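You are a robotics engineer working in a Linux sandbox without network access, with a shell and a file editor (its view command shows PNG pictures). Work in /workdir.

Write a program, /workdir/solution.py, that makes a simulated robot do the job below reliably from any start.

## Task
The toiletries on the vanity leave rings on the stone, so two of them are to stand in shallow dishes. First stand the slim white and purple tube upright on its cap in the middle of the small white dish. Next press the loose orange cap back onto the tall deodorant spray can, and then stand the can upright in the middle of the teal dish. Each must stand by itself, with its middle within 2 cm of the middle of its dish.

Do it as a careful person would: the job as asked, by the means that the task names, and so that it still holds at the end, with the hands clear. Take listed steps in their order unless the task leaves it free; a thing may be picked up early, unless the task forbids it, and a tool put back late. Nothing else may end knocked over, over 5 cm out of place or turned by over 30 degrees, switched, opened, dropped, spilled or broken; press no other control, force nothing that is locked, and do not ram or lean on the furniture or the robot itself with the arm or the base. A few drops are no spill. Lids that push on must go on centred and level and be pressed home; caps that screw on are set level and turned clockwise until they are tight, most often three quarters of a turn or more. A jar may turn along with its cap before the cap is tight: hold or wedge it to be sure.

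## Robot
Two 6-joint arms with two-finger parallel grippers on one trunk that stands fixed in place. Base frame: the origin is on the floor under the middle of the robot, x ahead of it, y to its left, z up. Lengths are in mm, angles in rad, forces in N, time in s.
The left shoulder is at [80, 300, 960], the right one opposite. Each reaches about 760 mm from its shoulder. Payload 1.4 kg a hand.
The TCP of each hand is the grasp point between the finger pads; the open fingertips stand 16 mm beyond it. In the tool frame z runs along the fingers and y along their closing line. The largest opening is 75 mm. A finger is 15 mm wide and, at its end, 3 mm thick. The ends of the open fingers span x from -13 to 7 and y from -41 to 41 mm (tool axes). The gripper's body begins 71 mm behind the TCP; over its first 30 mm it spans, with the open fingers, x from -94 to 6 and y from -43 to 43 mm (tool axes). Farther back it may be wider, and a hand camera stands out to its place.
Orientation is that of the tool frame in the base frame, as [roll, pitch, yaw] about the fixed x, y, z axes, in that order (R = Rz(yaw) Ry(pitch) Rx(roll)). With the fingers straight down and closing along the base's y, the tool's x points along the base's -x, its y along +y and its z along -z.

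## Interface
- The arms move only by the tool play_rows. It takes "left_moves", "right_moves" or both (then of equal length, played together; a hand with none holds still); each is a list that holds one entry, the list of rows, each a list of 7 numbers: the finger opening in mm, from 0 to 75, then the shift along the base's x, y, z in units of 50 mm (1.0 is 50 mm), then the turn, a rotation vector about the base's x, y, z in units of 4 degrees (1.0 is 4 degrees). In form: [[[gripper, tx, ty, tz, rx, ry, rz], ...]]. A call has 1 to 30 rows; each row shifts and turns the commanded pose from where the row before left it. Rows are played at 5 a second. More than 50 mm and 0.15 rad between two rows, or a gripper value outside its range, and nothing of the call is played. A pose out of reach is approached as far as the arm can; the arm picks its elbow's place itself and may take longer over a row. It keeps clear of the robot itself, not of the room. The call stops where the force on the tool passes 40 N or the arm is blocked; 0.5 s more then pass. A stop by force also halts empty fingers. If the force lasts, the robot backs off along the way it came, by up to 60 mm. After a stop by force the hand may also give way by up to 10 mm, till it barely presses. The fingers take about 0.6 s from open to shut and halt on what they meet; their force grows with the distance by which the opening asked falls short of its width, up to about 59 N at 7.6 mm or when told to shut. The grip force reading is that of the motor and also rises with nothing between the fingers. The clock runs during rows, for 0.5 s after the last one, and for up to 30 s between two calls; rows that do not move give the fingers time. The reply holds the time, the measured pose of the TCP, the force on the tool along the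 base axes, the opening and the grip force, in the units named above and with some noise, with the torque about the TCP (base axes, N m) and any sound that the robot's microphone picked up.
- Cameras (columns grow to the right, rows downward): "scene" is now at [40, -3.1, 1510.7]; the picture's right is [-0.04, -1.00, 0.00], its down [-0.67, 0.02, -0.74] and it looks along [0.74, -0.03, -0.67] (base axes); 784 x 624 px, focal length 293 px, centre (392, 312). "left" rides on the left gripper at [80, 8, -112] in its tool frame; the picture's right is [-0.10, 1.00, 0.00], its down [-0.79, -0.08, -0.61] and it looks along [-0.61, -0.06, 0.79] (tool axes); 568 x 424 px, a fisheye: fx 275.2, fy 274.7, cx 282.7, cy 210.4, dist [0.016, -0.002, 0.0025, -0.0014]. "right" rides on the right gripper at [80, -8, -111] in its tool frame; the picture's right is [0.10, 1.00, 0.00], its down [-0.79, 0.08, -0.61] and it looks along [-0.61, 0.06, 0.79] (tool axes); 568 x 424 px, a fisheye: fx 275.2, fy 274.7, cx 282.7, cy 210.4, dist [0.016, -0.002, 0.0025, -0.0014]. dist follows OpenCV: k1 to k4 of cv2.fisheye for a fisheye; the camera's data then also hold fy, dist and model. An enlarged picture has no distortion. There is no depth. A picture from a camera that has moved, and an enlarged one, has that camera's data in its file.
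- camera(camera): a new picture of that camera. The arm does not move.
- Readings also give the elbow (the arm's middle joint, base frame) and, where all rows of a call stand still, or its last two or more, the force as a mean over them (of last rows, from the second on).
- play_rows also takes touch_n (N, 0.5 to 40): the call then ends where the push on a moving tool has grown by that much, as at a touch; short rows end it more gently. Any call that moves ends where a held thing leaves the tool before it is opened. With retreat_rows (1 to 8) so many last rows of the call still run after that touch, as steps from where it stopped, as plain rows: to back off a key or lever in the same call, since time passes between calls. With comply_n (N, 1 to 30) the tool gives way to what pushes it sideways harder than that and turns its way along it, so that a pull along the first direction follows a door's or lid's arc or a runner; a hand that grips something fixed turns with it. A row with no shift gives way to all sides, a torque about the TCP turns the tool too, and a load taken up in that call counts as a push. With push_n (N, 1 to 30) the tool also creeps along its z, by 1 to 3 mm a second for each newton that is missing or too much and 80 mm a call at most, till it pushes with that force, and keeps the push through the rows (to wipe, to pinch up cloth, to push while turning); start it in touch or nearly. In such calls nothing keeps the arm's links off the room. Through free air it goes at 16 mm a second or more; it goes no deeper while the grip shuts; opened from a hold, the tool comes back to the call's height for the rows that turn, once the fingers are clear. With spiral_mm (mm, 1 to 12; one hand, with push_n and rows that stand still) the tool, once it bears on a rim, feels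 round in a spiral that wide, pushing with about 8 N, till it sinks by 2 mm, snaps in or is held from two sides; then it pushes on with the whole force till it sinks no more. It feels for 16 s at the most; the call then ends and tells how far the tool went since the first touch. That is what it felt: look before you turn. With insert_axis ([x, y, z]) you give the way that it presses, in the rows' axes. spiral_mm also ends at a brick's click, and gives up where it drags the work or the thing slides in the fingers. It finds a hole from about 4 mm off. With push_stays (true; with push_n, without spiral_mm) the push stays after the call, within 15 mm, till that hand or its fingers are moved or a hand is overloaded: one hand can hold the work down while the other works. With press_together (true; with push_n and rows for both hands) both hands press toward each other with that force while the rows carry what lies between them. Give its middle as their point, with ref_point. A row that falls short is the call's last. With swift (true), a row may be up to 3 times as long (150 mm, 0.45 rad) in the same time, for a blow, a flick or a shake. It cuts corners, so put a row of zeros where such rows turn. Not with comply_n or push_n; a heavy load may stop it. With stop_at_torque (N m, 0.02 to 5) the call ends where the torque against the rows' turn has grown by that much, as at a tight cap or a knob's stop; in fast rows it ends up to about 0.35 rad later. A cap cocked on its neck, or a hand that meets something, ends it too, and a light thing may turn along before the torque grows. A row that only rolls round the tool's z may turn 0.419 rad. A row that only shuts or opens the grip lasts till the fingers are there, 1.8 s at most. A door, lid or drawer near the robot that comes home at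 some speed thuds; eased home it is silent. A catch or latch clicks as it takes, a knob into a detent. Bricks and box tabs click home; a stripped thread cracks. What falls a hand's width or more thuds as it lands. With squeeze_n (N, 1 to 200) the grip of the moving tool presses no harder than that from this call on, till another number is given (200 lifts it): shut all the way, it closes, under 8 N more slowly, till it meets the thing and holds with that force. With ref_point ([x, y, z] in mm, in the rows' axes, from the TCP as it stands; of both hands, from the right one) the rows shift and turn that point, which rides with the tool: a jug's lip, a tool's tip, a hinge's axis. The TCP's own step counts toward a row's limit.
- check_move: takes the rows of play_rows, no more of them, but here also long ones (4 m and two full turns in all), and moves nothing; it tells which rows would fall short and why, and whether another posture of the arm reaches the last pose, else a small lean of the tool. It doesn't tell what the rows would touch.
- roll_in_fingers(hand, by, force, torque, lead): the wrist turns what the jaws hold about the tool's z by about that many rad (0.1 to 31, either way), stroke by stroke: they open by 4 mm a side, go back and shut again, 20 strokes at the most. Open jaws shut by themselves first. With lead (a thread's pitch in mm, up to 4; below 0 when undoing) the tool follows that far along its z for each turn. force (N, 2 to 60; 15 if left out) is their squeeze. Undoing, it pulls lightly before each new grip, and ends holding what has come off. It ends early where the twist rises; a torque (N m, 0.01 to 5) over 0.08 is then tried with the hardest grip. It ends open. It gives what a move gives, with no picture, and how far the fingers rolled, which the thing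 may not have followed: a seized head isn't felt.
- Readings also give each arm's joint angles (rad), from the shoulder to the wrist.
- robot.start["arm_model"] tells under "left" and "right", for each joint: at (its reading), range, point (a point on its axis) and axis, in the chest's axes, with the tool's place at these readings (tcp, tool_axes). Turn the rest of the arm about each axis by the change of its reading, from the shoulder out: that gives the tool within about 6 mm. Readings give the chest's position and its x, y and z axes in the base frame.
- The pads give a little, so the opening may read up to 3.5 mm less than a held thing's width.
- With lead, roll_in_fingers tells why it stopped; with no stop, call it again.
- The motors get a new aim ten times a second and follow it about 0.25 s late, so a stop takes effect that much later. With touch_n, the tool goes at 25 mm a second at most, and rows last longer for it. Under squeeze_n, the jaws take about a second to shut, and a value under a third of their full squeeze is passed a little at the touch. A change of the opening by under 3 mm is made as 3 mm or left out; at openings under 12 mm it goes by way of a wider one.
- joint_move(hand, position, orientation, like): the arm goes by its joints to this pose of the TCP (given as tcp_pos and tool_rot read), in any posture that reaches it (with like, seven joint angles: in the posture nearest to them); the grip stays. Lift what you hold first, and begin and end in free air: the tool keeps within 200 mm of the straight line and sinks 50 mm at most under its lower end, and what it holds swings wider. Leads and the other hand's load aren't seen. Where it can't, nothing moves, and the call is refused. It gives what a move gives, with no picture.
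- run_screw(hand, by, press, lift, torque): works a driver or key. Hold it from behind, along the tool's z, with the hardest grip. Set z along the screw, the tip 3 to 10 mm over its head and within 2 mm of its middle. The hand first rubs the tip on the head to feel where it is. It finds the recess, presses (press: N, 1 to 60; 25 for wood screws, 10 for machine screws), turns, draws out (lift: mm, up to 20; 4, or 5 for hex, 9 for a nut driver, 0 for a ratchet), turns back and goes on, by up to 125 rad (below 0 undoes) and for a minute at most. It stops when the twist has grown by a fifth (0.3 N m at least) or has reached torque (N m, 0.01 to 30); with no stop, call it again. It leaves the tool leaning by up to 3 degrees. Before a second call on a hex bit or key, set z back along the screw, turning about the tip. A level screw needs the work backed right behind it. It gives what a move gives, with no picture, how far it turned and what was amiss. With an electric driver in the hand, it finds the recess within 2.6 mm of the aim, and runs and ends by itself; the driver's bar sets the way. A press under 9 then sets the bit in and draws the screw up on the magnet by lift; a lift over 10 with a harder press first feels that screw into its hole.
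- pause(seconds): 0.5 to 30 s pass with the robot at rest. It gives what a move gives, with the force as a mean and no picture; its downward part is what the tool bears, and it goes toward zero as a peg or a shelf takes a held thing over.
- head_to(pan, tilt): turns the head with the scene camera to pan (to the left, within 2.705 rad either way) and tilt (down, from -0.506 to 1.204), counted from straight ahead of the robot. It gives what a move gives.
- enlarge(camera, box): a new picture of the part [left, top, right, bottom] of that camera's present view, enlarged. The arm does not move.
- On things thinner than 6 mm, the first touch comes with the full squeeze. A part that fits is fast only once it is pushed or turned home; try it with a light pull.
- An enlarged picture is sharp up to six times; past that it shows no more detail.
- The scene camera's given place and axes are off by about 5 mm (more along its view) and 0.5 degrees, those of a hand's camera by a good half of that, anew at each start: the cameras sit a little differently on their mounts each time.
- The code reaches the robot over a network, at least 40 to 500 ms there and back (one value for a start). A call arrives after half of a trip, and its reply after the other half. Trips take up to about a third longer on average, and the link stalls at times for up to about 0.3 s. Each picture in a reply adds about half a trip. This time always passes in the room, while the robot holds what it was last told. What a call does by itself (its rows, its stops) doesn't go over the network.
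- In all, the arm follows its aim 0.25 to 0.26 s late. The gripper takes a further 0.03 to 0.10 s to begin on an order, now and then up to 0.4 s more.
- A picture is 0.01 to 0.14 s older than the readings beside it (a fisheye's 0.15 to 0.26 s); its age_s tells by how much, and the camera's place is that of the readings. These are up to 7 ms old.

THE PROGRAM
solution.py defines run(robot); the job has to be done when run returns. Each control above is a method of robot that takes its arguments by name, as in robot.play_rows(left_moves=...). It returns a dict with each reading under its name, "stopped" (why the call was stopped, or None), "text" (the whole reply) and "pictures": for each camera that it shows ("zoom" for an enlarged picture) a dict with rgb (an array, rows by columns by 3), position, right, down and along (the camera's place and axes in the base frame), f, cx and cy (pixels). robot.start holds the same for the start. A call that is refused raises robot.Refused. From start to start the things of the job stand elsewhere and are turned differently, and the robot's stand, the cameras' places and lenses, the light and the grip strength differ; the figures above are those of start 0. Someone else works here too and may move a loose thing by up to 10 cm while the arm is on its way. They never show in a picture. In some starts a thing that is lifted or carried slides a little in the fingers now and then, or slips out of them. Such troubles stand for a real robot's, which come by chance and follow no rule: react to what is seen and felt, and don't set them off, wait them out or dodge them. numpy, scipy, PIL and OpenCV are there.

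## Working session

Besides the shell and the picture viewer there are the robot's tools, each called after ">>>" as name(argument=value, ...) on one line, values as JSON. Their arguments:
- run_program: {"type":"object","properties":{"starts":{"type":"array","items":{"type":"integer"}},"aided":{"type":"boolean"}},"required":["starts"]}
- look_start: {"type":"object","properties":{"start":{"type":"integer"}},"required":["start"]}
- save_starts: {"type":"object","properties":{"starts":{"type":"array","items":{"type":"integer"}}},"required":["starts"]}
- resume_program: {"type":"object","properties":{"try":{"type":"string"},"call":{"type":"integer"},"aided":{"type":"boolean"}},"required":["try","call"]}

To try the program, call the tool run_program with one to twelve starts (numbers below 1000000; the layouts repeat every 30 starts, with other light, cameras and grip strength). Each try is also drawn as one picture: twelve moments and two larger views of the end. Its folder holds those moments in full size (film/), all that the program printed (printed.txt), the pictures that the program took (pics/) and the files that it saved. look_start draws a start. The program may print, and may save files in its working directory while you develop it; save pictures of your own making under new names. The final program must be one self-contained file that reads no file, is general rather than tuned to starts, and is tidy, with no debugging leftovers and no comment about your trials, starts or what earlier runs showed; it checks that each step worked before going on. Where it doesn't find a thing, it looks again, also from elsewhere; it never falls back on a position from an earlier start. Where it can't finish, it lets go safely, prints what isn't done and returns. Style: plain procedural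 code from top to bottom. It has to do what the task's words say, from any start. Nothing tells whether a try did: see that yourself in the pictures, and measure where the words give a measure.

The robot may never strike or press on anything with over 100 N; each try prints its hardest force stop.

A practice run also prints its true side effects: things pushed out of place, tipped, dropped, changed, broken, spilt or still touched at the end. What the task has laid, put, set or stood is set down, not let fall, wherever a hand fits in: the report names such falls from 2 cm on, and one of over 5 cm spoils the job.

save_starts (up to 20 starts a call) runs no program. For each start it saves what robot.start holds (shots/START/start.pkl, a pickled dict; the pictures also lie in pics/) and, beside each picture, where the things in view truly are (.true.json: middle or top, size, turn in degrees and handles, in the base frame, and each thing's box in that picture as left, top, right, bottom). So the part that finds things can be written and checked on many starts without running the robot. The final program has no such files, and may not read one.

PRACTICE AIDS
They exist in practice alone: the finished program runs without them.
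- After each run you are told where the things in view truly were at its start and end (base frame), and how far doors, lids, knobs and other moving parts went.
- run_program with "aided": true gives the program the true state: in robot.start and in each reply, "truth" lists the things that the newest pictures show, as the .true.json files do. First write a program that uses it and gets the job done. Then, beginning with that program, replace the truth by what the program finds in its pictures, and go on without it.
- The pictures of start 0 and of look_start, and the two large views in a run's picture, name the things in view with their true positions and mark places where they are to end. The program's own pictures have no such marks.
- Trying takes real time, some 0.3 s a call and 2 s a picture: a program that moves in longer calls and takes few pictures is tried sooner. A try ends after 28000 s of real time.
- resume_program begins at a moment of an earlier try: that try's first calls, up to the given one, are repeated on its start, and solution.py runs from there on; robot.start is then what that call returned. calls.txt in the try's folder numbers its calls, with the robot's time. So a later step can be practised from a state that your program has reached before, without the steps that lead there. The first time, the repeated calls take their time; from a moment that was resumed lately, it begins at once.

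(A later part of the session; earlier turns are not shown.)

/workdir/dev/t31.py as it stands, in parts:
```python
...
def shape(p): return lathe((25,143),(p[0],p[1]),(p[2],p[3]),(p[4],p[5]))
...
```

>>> run_program(starts=[300,302,305,307,310,312,315,318,321,323,326,329], aided=false)

```text
start 300: the program ran to its end; ended at 426 s after 258 calls; force stops 0; side effects: none; picture: runs/033_start300/film.png
truly, at the start (base frame, mm): night serum middle [547.0, 158.0, 950.0], turned 121.0 degrees; shell dish middle [520.0, 70.0, 906.0], turned 0.0 degrees; deodorant spray middle [639.0, -30.0, 986.0], turned 165.0 degrees; ring dish middle [530.0, -60.0, 908.0], turned 0.0 degrees; deodorant cap middle [600.0, 260.0, 914.0], turned 0.0 degrees; jar candle middle [710.0, 98.0, 932.0], turned 0.0 degrees; top vanity drawer middle [643.0, 41.0, 765.0], slid to 0.0 (shut 0.0, open 390.0); hand soap middle [812.0, 305.0, 971.0], turned -50.0 degrees
truly, at the end (base frame, mm): night serum middle [525.0, 69.0, 957.0], turned 94.0 degrees; shell dish middle [520.0, 70.0, 906.0], turned 0.0 degrees; deodorant spray middle [536.0, -55.0, 993.0], turned 166.0 degrees; ring dish middle [530.0, -60.0, 908.0], turned 0.0 degrees; deodorant cap middle [536.0, -55.0, 1072.0], turned -31.0 degrees
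truly, parts that move: top vanity drawer slides from 0 (shut) to 390 (open) mm: 0 at the start, 0 to 0 on the way, 0 at the end; dental tape lid turns from 0 (shut) to 120 (open) degrees: -0 at the start, -0 to -0 on the way, -0 at the end; hand soap pump slides from 0 (shut) to 14 (open) mm: -0 at the start, -0 to -0 on the way, -0 at the end; rose hand wash pump slides from 0 (shut) to 14 (open) mm: -0 at the start, -0 to -0 on the way, -0 at the end; middle vanity drawer slides from 0 (shut) to 390 (open) mm: 0 at the start, 0 to 0 on the way, 0 at the end; right sink hot tap turns from 0 (shut) to 80 (open) degrees: 0 at the start, 0 to 0 on the way, 0 at the end; left sink cold tap turns from 0 (shut) to 80 (open) degrees: 0 at the start, 0 to 0 on the way, 0 at the end
All done.

start 302: the program ran to its end; ended at 453 s after 237 calls; force stops 0; side effects: none; picture: runs/033_start302/film.png
truly, at the start (base frame, mm): night serum middle [438.0, 100.0, 950.0], turned 31.0 degrees; shell dish middle [470.0, 20.0, 906.0], turned 0.0 degrees; deodorant spray middle [633.0, -154.0, 986.0], turned -136.0 degrees; ring dish middle [480.0, -110.0, 908.0], turned 0.0 degrees; deodorant cap middle [550.0, 210.0, 914.0], turned 0.0 degrees; dental tape lid middle [564.0, -8.0, 748.0], turned to -0.0 degrees (shut 0.0, open 120.0); top vanity drawer middle [593.0, -9.0, 765.0], slid to 0.0 (shut 0.0, open 390.0); jar candle middle [660.0, 48.0, 932.0], turned 0.0 degrees
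truly, at the end (base frame, mm): night serum middle [476.0, 17.0, 957.0], turned 27.0 degrees; shell dish middle [470.0, 20.0, 906.0], turned 0.0 degrees; deodorant spray middle [483.0, -110.0, 993.0], turned -126.0 degrees; ring dish middle [480.0, -110.0, 908.0], turned 0.0 degrees; deodorant cap middle [483.0, -110.0, 1072.0], turned -23.0 degrees
truly, parts that move: dental tape lid turns from 0 (shut) to 120 (open) degrees: -0 at the start, -0 to -0 on the way, -0 at the end; top vanity drawer slides from 0 (shut) to 390 (open) mm: 0 at the start, 0 to 0 on the way, 0 at the end; hand soap pump slides from 0 (shut) to 14 (open) mm: -0 at the start, -0 to -0 on the way, -0 at the end; middle vanity drawer slides from 0 (shut) to 390 (open) mm: 0 at the start, 0 to 0 on the way, 0 at the end; rose hand wash pump slides from 0 (shut) to 14 (open) mm: -0 at the start, -0 to -0 on the way, -0 at the end; right sink hot tap turns from 0 (shut) to 80 (open) degrees: 0 at the start, 0 to 0 on the way, 0 at the end; left sink cold tap turns from 0 (shut) to 80 (open) degrees: 0 at the start, 0 to 0 on the way, 0 at the end
All done.

start 305: the program ran to its end; ended at 315 s after 199 calls; force stops 0; side effects: none; picture: runs/033_start305/film.png
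truly, at the start (base frame, mm): night serum middle [567.0, 80.0, 950.0], turned 133.0 degrees; shell dish middle [470.0, 20.0, 906.0], turned 0.0 degrees; deodorant spray middle [453.0, -217.0, 986.0], turned 46.0 degrees; ring dish middle [480.0, -110.0, 908.0], turned 0.0 degrees; deodorant cap middle [550.0, 210.0, 914.0], turned 0.0 degrees; dental tape lid middle [564.0, -8.0, 748.0], turned to -0.0 degrees (shut 0.0, open 120.0); top vanity drawer middle [593.0, -9.0, 765.0], slid to 0.0 (shut 0.0, open 390.0); jar candle middle [660.0, 48.0, 932.0], turned 0.0 degrees
truly, at the end (base frame, mm): night serum middle [474.0, 15.0, 957.0], turned 124.0 degrees; shell dish middle [470.0, 20.0, 906.0], turned 0.0 degrees; deodorant spray middle [485.0, -106.0, 993.0], turned 59.0 degrees; ring dish middle [480.0, -110.0, 908.0], turned 0.0 degrees; deodorant cap middle [485.0, -106.0, 1072.0], turned -28.0 degrees
truly, parts that move: dental tape lid turns from 0 (shut) to 120 (open) degrees: -0 at the start, -0 to -0 on the way, -0 at the end; top vanity drawer slides from 0 (shut) to 390 (open) mm: 0 at the start, 0 to 0 on the way, 0 at the end; hand soap pump slides from 0 (shut) to 14 (open) mm: -0 at the start, -0 to -0 on the way, -0 at the end; rose hand wash pump slides from 0 (shut) to 14 (open) mm: -0 at the start, -0 to -0 on the way, -0 at the end; middle vanity drawer slides from 0 (shut) to 390 (open) mm: 0 at the start, 0 to 0 on the way, 0 at the end; left sink cold tap turns from 0 (shut) to 80 (open) degrees: 0 at the start, 0 to 0 on the way, 0 at the end
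All done.

start 307: the program ran to its end; ended at 342 s after 192 calls; force stops 0; side effects: none; picture: runs/033_start307/film.png
truly, at the start (base frame, mm): night serum middle [417.0, 82.0, 950.0], turned 61.0 degrees; shell dish middle [470.0, -30.0, 906.0], turned 0.0 degrees; deodorant spray middle [482.0, -270.0, 986.0], turned -43.0 degrees; ring dish middle [480.0, -160.0, 908.0], turned 0.0 degrees; deodorant cap middle [550.0, 160.0, 914.0], turned 0.0 degrees; top vanity drawer middle [593.0, -59.0, 765.0], slid to 0.0 (shut 0.0, open 390.0)
truly, at the end (base frame, mm): night serum middle [473.0, -34.0, 957.0], turned 53.0 degrees; shell dish middle [470.0, -30.0, 906.0], turned 0.0 degrees; deodorant spray middle [486.0, -156.0, 993.0], turned -26.0 degrees; ring dish middle [480.0, -160.0, 908.0], turned 0.0 degrees; deodorant cap middle [486.0, -156.0, 1072.0], turned -30.0 degrees
truly, parts that move: top vanity drawer slides from 0 (shut) to 390 (open) mm: 0 at the start, 0 to 0 on the way, 0 at the end; hand soap pump slides from 0 (shut) to 14 (open) mm: -0 at the start, -0 to -0 on the way, -0 at the end; rose hand wash pump slides from 0 (shut) to 14 (open) mm: -0 at the start, -0 to -0 on the way, -0 at the end; middle vanity drawer slides from 0 (shut) to 390 (open) mm: 0 at the start, 0 to 0 on the way, 0 at the end; left sink cold tap turns from 0 (shut) to 80 (open) degrees: 0 at the start, 0 to 0 on the way, 0 at the end; right sink hot tap turns from 0 (shut) to 80 (open) degrees: 0 at the start, 0 to 0 on the way, 0 at the end
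All done.

start 310: the program ran to its end; ended at 317 s after 214 calls; force stops 0; side effects: none; picture: runs/033_start310/film.png
truly, at the start (base frame, mm): night serum middle [525.0, 290.0, 950.0], turned -92.0 degrees; shell dish middle [570.0, 70.0, 906.0], turned 0.0 degrees; deodorant spray middle [539.0, -171.0, 986.0], turned -20.0 degrees; ring dish middle [580.0, -60.0, 908.0], turned 0.0 degrees; deodorant cap middle [650.0, 260.0, 914.0], turned 0.0 degrees; top vanity drawer middle [693.0, 41.0, 765.0], slid to 0.0 (shut 0.0, open 390.0); jar candle middle [760.0, 98.0, 932.0], turned 0.0 degrees
truly, at the end (base frame, mm): night serum middle [574.0, 68.0, 957.0], turned -115.0 degrees; shell dish middle [570.0, 70.0, 906.0], turned 0.0 degrees; deodorant spray middle [580.0, -59.0, 993.0], turned -11.0 degrees; ring dish middle [580.0, -60.0, 908.0], turned 0.0 degrees; deodorant cap middle [580.0, -59.0, 1072.0], turned -31.0 degrees
truly, parts that move: top vanity drawer slides from 0 (shut) to 390 (open) mm: 0 at the start, 0 to 0 on the way, 0 at the end; hand soap pump slides from 0 (shut) to 14 (open) mm: -0 at the start, -0 to -0 on the way, -0 at the end; dental tape lid turns from 0 (shut) to 120 (open) degrees: -0 at the start, -0 to -0 on the way, -0 at the end; rose hand wash pump slides from 0 (shut) to 14 (open) mm: -0 at the start, -0 to -0 on the way, -0 at the end; middle vanity drawer slides from 0 (shut) to 390 (open) mm: 0 at the start, 0 to 0 on the way, 0 at the end; left sink cold tap turns from 0 (shut) to 80 (open) degrees: 0 at the start, 0 to 0 on the way, 0 at the end
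All done.

start 312: the program ran to its end; ended at 388 s after 229 calls; force stops 0; side effects: none; picture: runs/033_start312/film.png
truly, at the start (base frame, mm): night serum middle [514.0, 245.0, 950.0], turned 104.0 degrees; shell dish middle [520.0, 70.0, 906.0], turned 0.0 degrees; deodorant spray middle [589.0, -172.0, 986.0], turned -111.0 degrees; ring dish middle [530.0, -60.0, 908.0], turned 0.0 degrees; deodorant cap middle [600.0, 260.0, 914.0], turned 0.0 degrees; dental tape lid middle [614.0, 42.0, 748.0], turned to -0.0 degrees (shut 0.0, open 120.0); jar candle middle [710.0, 98.0, 932.0], turned 0.0 degrees; top vanity drawer middle [643.0, 41.0, 765.0], slid to 0.0 (shut 0.0, open 390.0); hand soap middle [812.0, 305.0, 971.0], turned -50.0 degrees
truly, at the end (base frame, mm): night serum middle [522.0, 66.0, 957.0], turned 86.0 degrees; shell dish middle [520.0, 70.0, 906.0], turned 0.0 degrees; deodorant spray middle [533.0, -57.0, 993.0], turned -99.0 degrees; ring dish middle [530.0, -60.0, 908.0], turned 0.0 degrees; deodorant cap middle [533.0, -57.0, 1072.0], turned -29.0 degrees
truly, parts that move: dental tape lid turns from 0 (shut) to 120 (open) degrees: -0 at the start, -0 to -0 on the way, -0 at the end; top vanity drawer slides from 0 (shut) to 390 (open) mm: 0 at the start, 0 to 0 on the way, 0 at the end; hand soap pump slides from 0 (shut) to 14 (open) mm: -0 at the start, -0 to -0 on the way, -0 at the end; rose hand wash pump slides from 0 (shut) to 14 (open) mm: -0 at the start, -0 to -0 on the way, -0 at the end; middle vanity drawer slides from 0 (shut) to 390 (open) mm: 0 at the start, 0 to 0 on the way, 0 at the end; left sink cold tap turns from 0 (shut) to 80 (open) degrees: 0 at the start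, 0 to 0 on the way, 0 at the end; right sink hot tap turns from 0 (shut) to 80 (open) degrees: 0 at the start, 0 to 0 on the way, 0 at the end
All done.

start 315: the program ran to its end; ended at 368 s after 251 calls; force stops 0; side effects: none; picture: runs/033_start315/film.png
truly, at the start (base frame, mm): night serum middle [535.0, 219.0, 950.0], turned 149.0 degrees; shell dish middle [520.0, 70.0, 906.0], turned 0.0 degrees; deodorant spray middle [665.0, -122.0, 986.0], turned 64.0 degrees; ring dish middle [530.0, -60.0, 908.0], turned 0.0 degrees; deodorant cap middle [600.0, 260.0, 914.0], turned 0.0 degrees; dental tape lid middle [614.0, 42.0, 748.0], turned to -0.0 degrees (shut 0.0, open 120.0); jar candle middle [710.0, 98.0, 932.0], turned 0.0 degrees; top vanity drawer middle [643.0, 41.0, 765.0], slid to 0.0 (shut 0.0, open 390.0); hand soap middle [812.0, 305.0, 971.0], turned -50.0 degrees
truly, at the end (base frame, mm): night serum middle [527.0, 68.0, 957.0], turned 128.0 degrees; shell dish middle [520.0, 70.0, 906.0], turned 0.0 degrees; deodorant spray middle [534.0, -57.0, 993.0], turned 72.0 degrees; ring dish middle [530.0, -60.0, 908.0], turned 0.0 degrees; deodorant cap middle [534.0, -57.0, 1072.0], turned -30.0 degrees
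truly, parts that move: dental tape lid turns from 0 (shut) to 120 (open) degrees: -0 at the start, -0 to -0 on the way, -0 at the end; top vanity drawer slides from 0 (shut) to 390 (open) mm: 0 at the start, 0 to 0 on the way, 0 at the end; hand soap pump slides from 0 (shut) to 14 (open) mm: -0 at the start, -0 to -0 on the way, -0 at the end; left sink cold tap turns from 0 (shut) to 80 (open) degrees: 0 at the start, 0 to 0 on the way, 0 at the end; rose hand wash pump slides from 0 (shut) to 14 (open) mm: -0 at the start, -0 to -0 on the way, -0 at the end; middle vanity drawer slides from 0 (shut) to 390 (open) mm: 0 at the start, 0 to 0 on the way, 0 at the end; right sink hot tap turns from 0 (shut) to 80 (open) degrees: 0 at the start, 0 to 0 on the way, 0 at the end
All done.

start 318: the program ran to its end; ended at 288 s after 199 calls; force stops 0; side effects: none; picture: runs/033_start318/film.png
truly, at the start (base frame, mm): night serum middle [474.0, 197.0, 950.0], turned 177.0 degrees; shell dish middle [470.0, 20.0, 906.0], turned 0.0 degrees; deodorant spray middle [597.0, -138.0, 986.0], turned -167.0 degrees; ring dish middle [480.0, -110.0, 908.0], turned 0.0 degrees; deodorant cap middle [550.0, 210.0, 914.0], turned 0.0 degrees; top vanity drawer middle [593.0, -9.0, 765.0], slid to 0.0 (shut 0.0, open 390.0); jar candle middle [660.0, 48.0, 932.0], turned 0.0 degrees
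truly, at the end (base frame, mm): night serum middle [472.0, 14.0, 957.0], turned 151.0 degrees; shell dish middle [470.0, 20.0, 906.0], turned 0.0 degrees; deodorant spray middle [486.0, -108.0, 993.0], turned -162.0 degrees; ring dish middle [480.0, -110.0, 908.0], turned 0.0 degrees; deodorant cap middle [486.0, -108.0, 1072.0], turned -14.0 degrees
truly, parts that move: top vanity drawer slides from 0 (shut) to 390 (open) mm: 0 at the start, 0 to 0 on the way, 0 at the end; hand soap pump slides from 0 (shut) to 14 (open) mm: -0 at the start, -0 to -0 on the way, -0 at the end; left sink cold tap turns from 0 (shut) to 80 (open) degrees: 0 at the start, 0 to 0 on the way, 0 at the end; rose hand wash pump slides from 0 (shut) to 14 (open) mm: -0 at the start, -0 to -0 on the way, -0 at the end; middle vanity drawer slides from 0 (shut) to 390 (open) mm: 0 at the start, 0 to 0 on the way, 0 at the end; right sink hot tap turns from 0 (shut) to 80 (open) degrees: 0 at the start, 0 to 0 on the way, 0 at the end
All done.

start 321: the program ran to its end; ended at 389 s after 240 calls; force stops 0; side effects: none; picture: runs/033_start321/film.png
truly, at the start (base frame, mm): night serum middle [608.0, 125.0, 950.0], turned 103.0 degrees; shell dish middle [570.0, 20.0, 906.0], turned 0.0 degrees; deodorant spray middle [636.0, -210.0, 986.0], turned -98.0 degrees; ring dish middle [580.0, -110.0, 908.0], turned 0.0 degrees; deodorant cap middle [650.0, 210.0, 914.0], turned 0.0 degrees; top vanity drawer middle [693.0, -9.0, 765.0], slid to 0.0 (shut 0.0, open 390.0); jar candle middle [760.0, 48.0, 932.0], turned 0.0 degrees
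truly, at the end (base frame, mm): night serum middle [575.0, 17.0, 957.0], turned 93.0 degrees; shell dish middle [570.0, 20.0, 906.0], turned 0.0 degrees; deodorant spray middle [583.0, -109.0, 993.0], turned -86.0 degrees; ring dish middle [580.0, -110.0, 908.0], turned 0.0 degrees; deodorant cap middle [583.0, -109.0, 1072.0], turned -31.0 degrees
truly, parts that move: top vanity drawer slides from 0 (shut) to 390 (open) mm: 0 at the start, 0 to 0 on the way, 0 at the end; dental tape lid turns from 0 (shut) to 120 (open) degrees: -0 at the start, -0 to -0 on the way, -0 at the end; hand soap pump slides from 0 (shut) to 14 (open) mm: -0 at the start, -0 to -0 on the way, -0 at the end; rose hand wash pump slides from 0 (shut) to 14 (open) mm: -0 at the start, -0 to -0 on the way, -0 at the end; middle vanity drawer slides from 0 (shut) to 390 (open) mm: 0 at the start, 0 to 0 on the way, 0 at the end; right sink hot tap turns from 0 (shut) to 80 (open) degrees: 0 at the start, 0 to 0 on the way, 0 at the end; left sink cold tap turns from 0 (shut) to 80 (open) degrees: 0 at the start, 0 to 0 on the way, 0 at the end
All done.

start 323: the program ran to its end; ended at 423 s after 291 calls; force stops 0; side effects: none; picture: runs/033_start323/film.png
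truly, at the start (base frame, mm): night serum middle [466.0, 145.0, 950.0], turned -137.0 degrees; shell dish middle [470.0, 20.0, 906.0], turned 0.0 degrees; deodorant spray middle [602.0, -62.0, 986.0], turned 61.0 degrees; ring dish middle [480.0, -110.0, 908.0], turned 0.0 degrees; deodorant cap middle [550.0, 210.0, 914.0], turned 0.0 degrees; top vanity drawer middle [593.0, -9.0, 765.0], slid to 0.0 (shut 0.0, open 390.0); jar candle middle [660.0, 48.0, 932.0], turned 0.0 degrees
truly, at the end (base frame, mm): night serum middle [474.0, 17.0, 957.0], turned -162.0 degrees; shell dish middle [470.0, 20.0, 906.0], turned 0.0 degrees; deodorant spray middle [487.0, -107.0, 993.0], turned 65.0 degrees; ring dish middle [480.0, -110.0, 908.0], turned 0.0 degrees; deodorant cap middle [487.0, -107.0, 1072.0], turned 1.0 degrees
truly, parts that move: top vanity drawer slides from 0 (shut) to 390 (open) mm: 0 at the start, 0 to 0 on the way, 0 at the end; hand soap pump slides from 0 (shut) to 14 (open) mm: -0 at the start, -0 to -0 on the way, -0 at the end; rose hand wash pump slides from 0 (shut) to 14 (open) mm: -0 at the start, -0 to -0 on the way, -0 at the end; middle vanity drawer slides from 0 (shut) to 390 (open) mm: 0 at the start, 0 to 0 on the way, 0 at the end; left sink cold tap turns from 0 (shut) to 80 (open) degrees: 0 at the start, 0 to 0 on the way, 0 at the end; right sink hot tap turns from 0 (shut) to 80 (open) degrees: 0 at the start, 0 to 0 on the way, 0 at the end
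All done.

start 326: the program ran to its end; ended at 345 s after 225 calls; force stops 0; side effects: none; picture: runs/033_start326/film.png
truly, at the start (base frame, mm): night serum middle [530.0, 111.0, 950.0], turned -95.0 degrees; shell dish middle [520.0, 20.0, 906.0], turned 0.0 degrees; deodorant spray middle [632.0, -187.0, 986.0], turned 123.0 degrees; ring dish middle [530.0, -110.0, 908.0], turned 0.0 degrees; deodorant cap middle [600.0, 210.0, 914.0], turned 0.0 degrees; top vanity drawer middle [643.0, -9.0, 765.0], slid to 0.0 (shut 0.0, open 390.0); jar candle middle [710.0, 48.0, 932.0], turned 0.0 degrees; hand soap middle [812.0, 255.0, 971.0], turned -50.0 degrees
truly, at the end (base frame, mm): night serum middle [523.0, 19.0, 957.0], turned -38.0 degrees; shell dish middle [520.0, 20.0, 906.0], turned 0.0 degrees; deodorant spray middle [533.0, -106.0, 993.0], turned 128.0 degrees; ring dish middle [530.0, -110.0, 908.0], turned 0.0 degrees; deodorant cap middle [533.0, -106.0, 1072.0], turned -40.0 degrees
truly, parts that move: top vanity drawer slides from 0 (shut) to 390 (open) mm: 0 at the start, 0 to 0 on the way, 0 at the end; dental tape lid turns from 0 (shut) to 120 (open) degrees: -0 at the start, -0 to -0 on the way, -0 at the end; hand soap pump slides from 0 (shut) to 14 (open) mm: -0 at the start, -0 to -0 on the way, -0 at the end; middle vanity drawer slides from 0 (shut) to 390 (open) mm: 0 at the start, 0 to 0 on the way, 0 at the end; rose hand wash pump slides from 0 (shut) to 14 (open) mm: -0 at the start, -0 to -0 on the way, -0 at the end; left sink cold tap turns from 0 (shut) to 80 (open) degrees: 0 at the start, 0 to 0 on the way, 0 at the end; right sink hot tap turns from 0 (shut) to 80 (open) degrees: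 0 at the start, 0 to 0 on the way, 0 at the end
All done.

start 329: the program ran to its end; ended at 323 s after 205 calls; force stops 0; side effects: none; picture: runs/033_start329/film.png
truly, at the start (base frame, mm): night serum middle [523.0, 214.0, 950.0], turned 12.0 degrees; shell dish middle [520.0, 20.0, 906.0], turned 0.0 degrees; deodorant spray middle [578.0, -219.0, 986.0], turned 26.0 degrees; ring dish middle [530.0, -110.0, 908.0], turned 0.0 degrees; deodorant cap middle [600.0, 210.0, 914.0], turned 0.0 degrees; dental tape lid middle [614.0, -8.0, 748.0], turned to -0.0 degrees (shut 0.0, open 120.0); top vanity drawer middle [643.0, -9.0, 765.0], slid to 0.0 (shut 0.0, open 390.0); jar candle middle [710.0, 48.0, 932.0], turned 0.0 degrees; hand soap middle [812.0, 255.0, 971.0], turned -50.0 degrees
truly, at the end (base frame, mm): night serum middle [523.0, 17.0, 957.0], turned -10.0 degrees; shell dish middle [520.0, 20.0, 906.0], turned 0.0 degrees; deodorant spray middle [534.0, -107.0, 993.0], turned 39.0 degrees; ring dish middle [530.0, -110.0, 908.0], turned 0.0 degrees; deodorant cap middle [534.0, -107.0, 1072.0], turned -37.0 degrees
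truly, parts that move: dental tape lid turns from 0 (shut) to 120 (open) degrees: -0 at the start, -0 to -0 on the way, -0 at the end; top vanity drawer slides from 0 (shut) to 390 (open) mm: 0 at the start, 0 to 0 on the way, 0 at the end; hand soap pump slides from 0 (shut) to 14 (open) mm: -0 at the start, -0 to -0 on the way, -0 at the end; left sink cold tap turns from 0 (shut) to 80 (open) degrees: 0 at the start, 0 to 0 on the way, 0 at the end; rose hand wash pump slides from 0 (shut) to 14 (open) mm: -0 at the start, -0 to -0 on the way, -0 at the end; middle vanity drawer slides from 0 (shut) to 390 (open) mm: 0 at the start, 0 to 0 on the way, 0 at the end; right sink hot tap turns from 0 (shut) to 80 (open) degrees: 0 at the start, 0 to 0 on the way, 0 at the end
All done.
```

```bash
cd /workdir; cmp solution.py runs/033_start300/solution.py && echo same; head -c 700 runs/033_start323/calls.txt; echo; for d in runs/033*; do echo "${d:14} grips15=$(grep -c 'squeeze_n.\{1,3\}15' $d/calls.txt) grips25=$(grep -c 'squeeze_n.\{1,3\}25' $d/calls.txt) $(grep -oiE 'left the tool|blocked|out of reach|heard: [a-z]+|thud' $d/calls.txt | sort | uniq -c | tr -s ' \n' ' ')"; done; python3 - <<'E'
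import cv2,glob,numpy as np
ims=[]
for d in sorted(glob.glob('/workdir/runs/033*')):
    f=sorted(glob.glob(d+'/pics/*zoom*.png'))[-1]; im=cv2.imread(f); h,w=im.shape[:2]
    im=cv2.resize(im[:,int(.2*w):int(.8*w)],(320,int(320*h/(.6*w))),interpolation=cv2.INTER_AREA); im=cv2.resize(im,(320,250))
    cv2.putText(im,d[-3:],(4,18),0,.6,(0,0,255),2); ims.append(im)
cv2.imwrite('/workdir/pics/ends.png',np.vstack([np.hstack(ims[i:i+4]) for i in (0,4,8)]))
E
```

```text
same
1 3.2 s play_rows
2 3.3 s camera
3 6.6 s play_rows
4 6.6 s camera
5 7.9 s head_to
6 8.0 s camera
7 8.1 s enlarge
8 21.7 s play_rows
9 21.8 s camera
10 24.6 s play_rows
11 25.7 s play_rows
12 25.8 s camera
13 28.3 s play_rows
14 28.3 s camera
15 29.8 s play_rows
16 33.7 s play_rows
17 35.3 s play_rows
18 35.3 s camera
19 37.0 s play_rows
20 37.0 s camera
21 38.3 s play_rows
22 38.4 s camera
23 39.6 s play_rows
24 39.7 s camera
25 41.1 s play_rows
26 41.2 s camera
27 43.1 s play_rows
28 43.2 s camera
29 44.4 s play_rows
30 44.5 s camera
31 45.9 s play_rows
32 46.0 s camera
33 47.4 s play_rows
34 47.5 s camera
35 48.7 s play_rows
36 48.8 s camera
37 50.0 s play_rows
38 50.1 s camera
39 51.3 s p
300 grips15=0 grips25=0 
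302 grips15=0 grips25=0 
305 grips15=0 grips25=0 
307 grips15=0 grips25=0 
310 grips15=0 grips25=0 
312 grips15=0 grips25=0 
315 grips15=0 grips25=0 
318 grips15=0 grips25=0 
321 grips15=0 grips25=0 
323 grips15=0 grips25=0 
326 grips15=0 grips25=0 
329 grips15=0 grips25=0 
```

View /workdir/pics/ends.png

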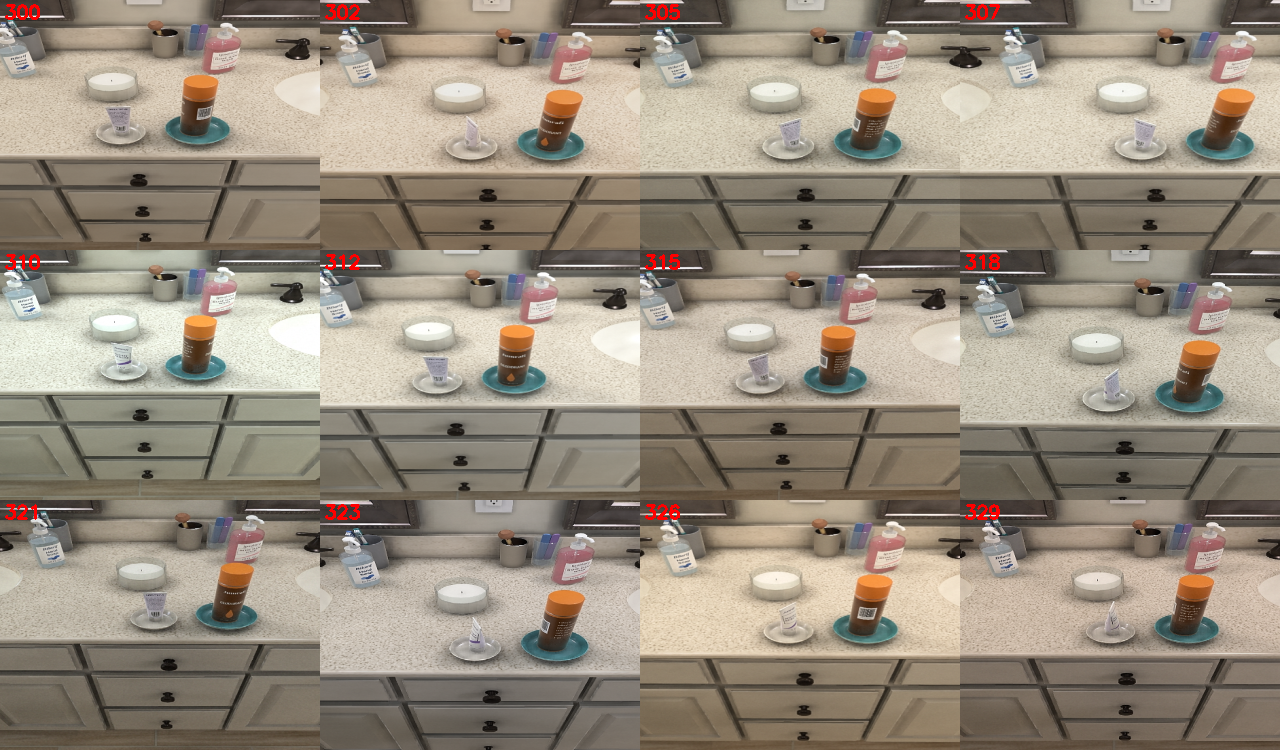

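```bash
cd /workdir; for d in runs/033*; do echo "${d:14}: $(grep enlarge $d/calls.txt | awk '{printf "%s ",$1}')"; done; python3 - <<'E'
import cv2,glob,numpy as np
rows=[]
for d in sorted(glob.glob('/workdir/runs/033*')):
    ims=[]
    for f in sorted(glob.glob(d+'/pics/*zoom*.png')):
        im=cv2.imread(f); h,w=im.shape[:2]
        im=cv2.resize(im[:int(.68*h),int(.12*w):int(.88*w)],(200,104),interpolation=cv2.INTER_AREA); ims.append(im)
    cv2.putText(ims[0],d[-3:],(2,14),0,.5,(0,0,255),2); rows.append(np.hstack(ims))
W=max(r.shape[1] for r in rows)
cv2.imwrite('/workdir/pics/steps.png',np.vstack([np.pad(r,((0,2),(0,W-r.shape[1]),(0,0))) for r in rows]))
E
```

```text
300: 7 62 111 149 209 258 
302: 7 55 100 137 194 237 
305: 7 60 96 154 199 
307: 7 54 114 144 192 
310: 7 70 110 166 214 
312: 7 58 93 130 185 229 
315: 7 58 104 148 204 251 
318: 7 58 99 155 199 
321: 7 52 95 135 193 240 
323: 7 54 91 133 182 241 291 
326: 7 34 81 120 178 225 
329: 7 62 100 162 205 
```

View /workdir/pics/steps.png

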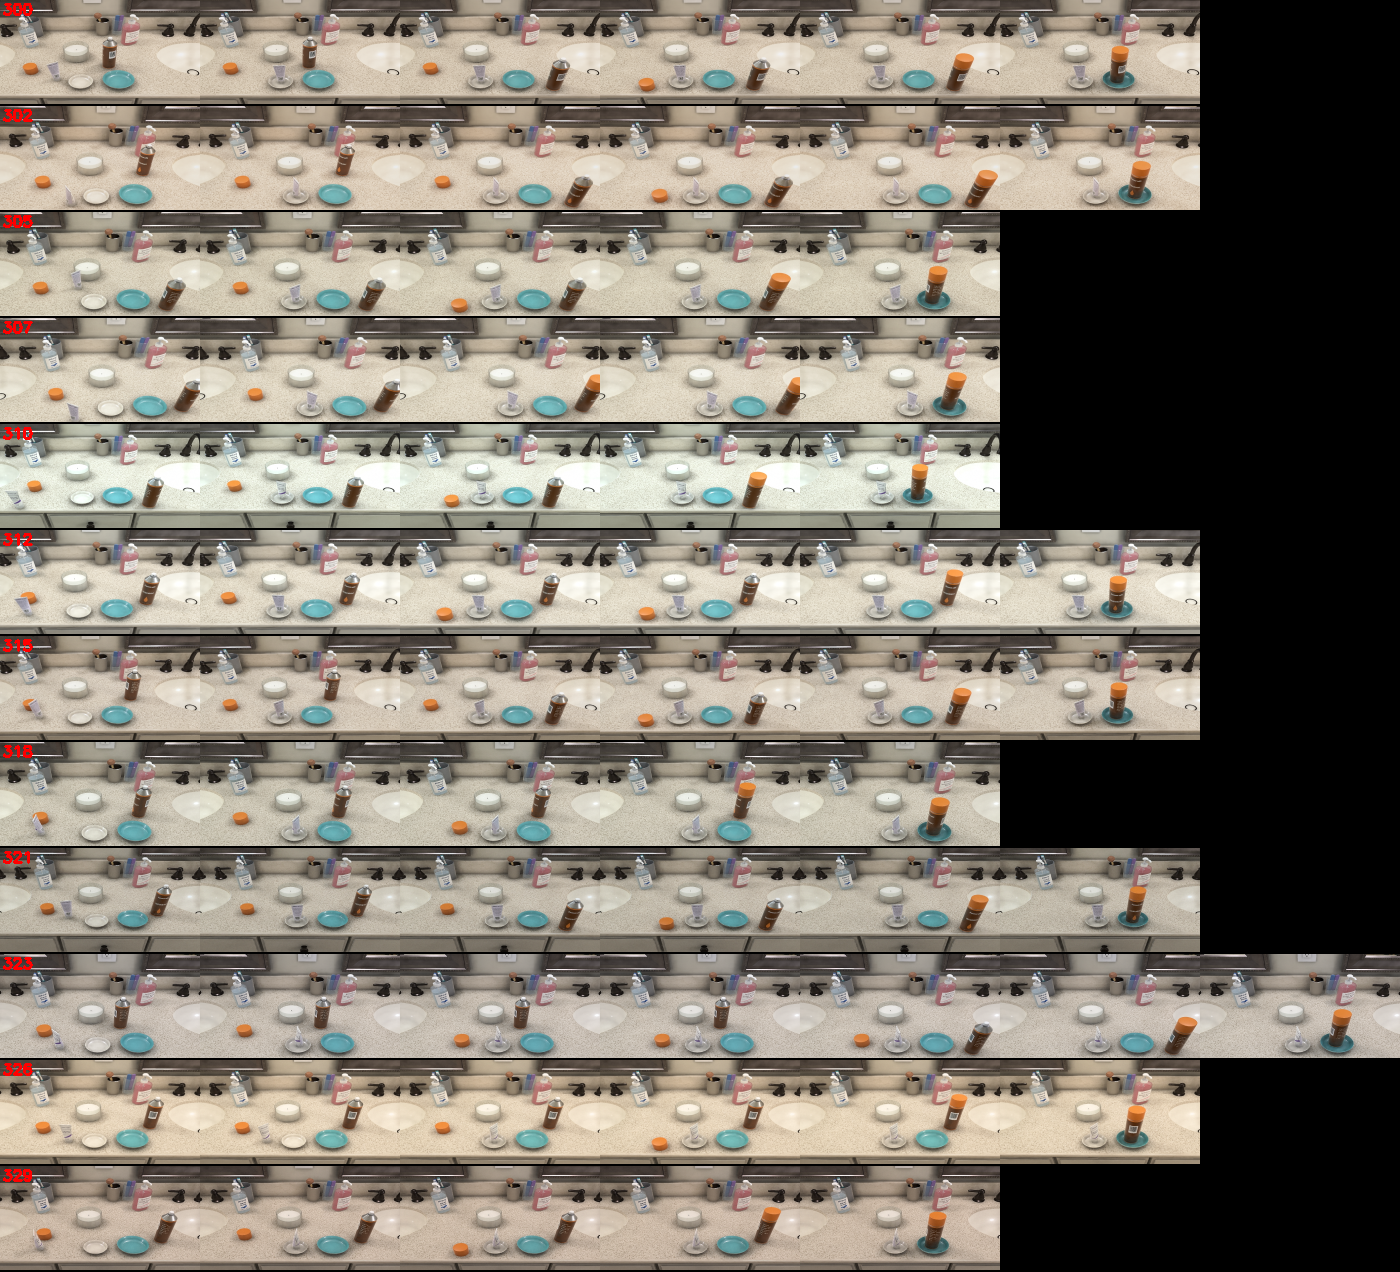

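```bash
cd /workdir && wc -l solution.py && python3 -m py_compile solution.py && echo compiles && ls -d */ | head -30 && find . -path ./dev -prune -o -name 'solution.py' -print | xargs md5sum | sort -k2 | tail -5 && grep -nE "open\(|imwrite|np\.save|pickle|truth|\.load\(" solution.py; echo "grep done"
```

```text
1093 solution.py
compiles
__pycache__/
dev/
dev_bak1/
dev_bak2/
dev_bak3/
dev_bak4/
dev_bak5/
dev_bak6/
pics/
runs/
shots/
start0/
8add9792dd758b47257f133a796ad2bb  ./runs/033_start321/solution.py
8add9792dd758b47257f133a796ad2bb  ./runs/033_start323/solution.py
8add9792dd758b47257f133a796ad2bb  ./runs/033_start326/solution.py
8add9792dd758b47257f133a796ad2bb  ./runs/033_start329/solution.py
8add9792dd758b47257f133a796ad2bb  ./solution.py
grep done
```

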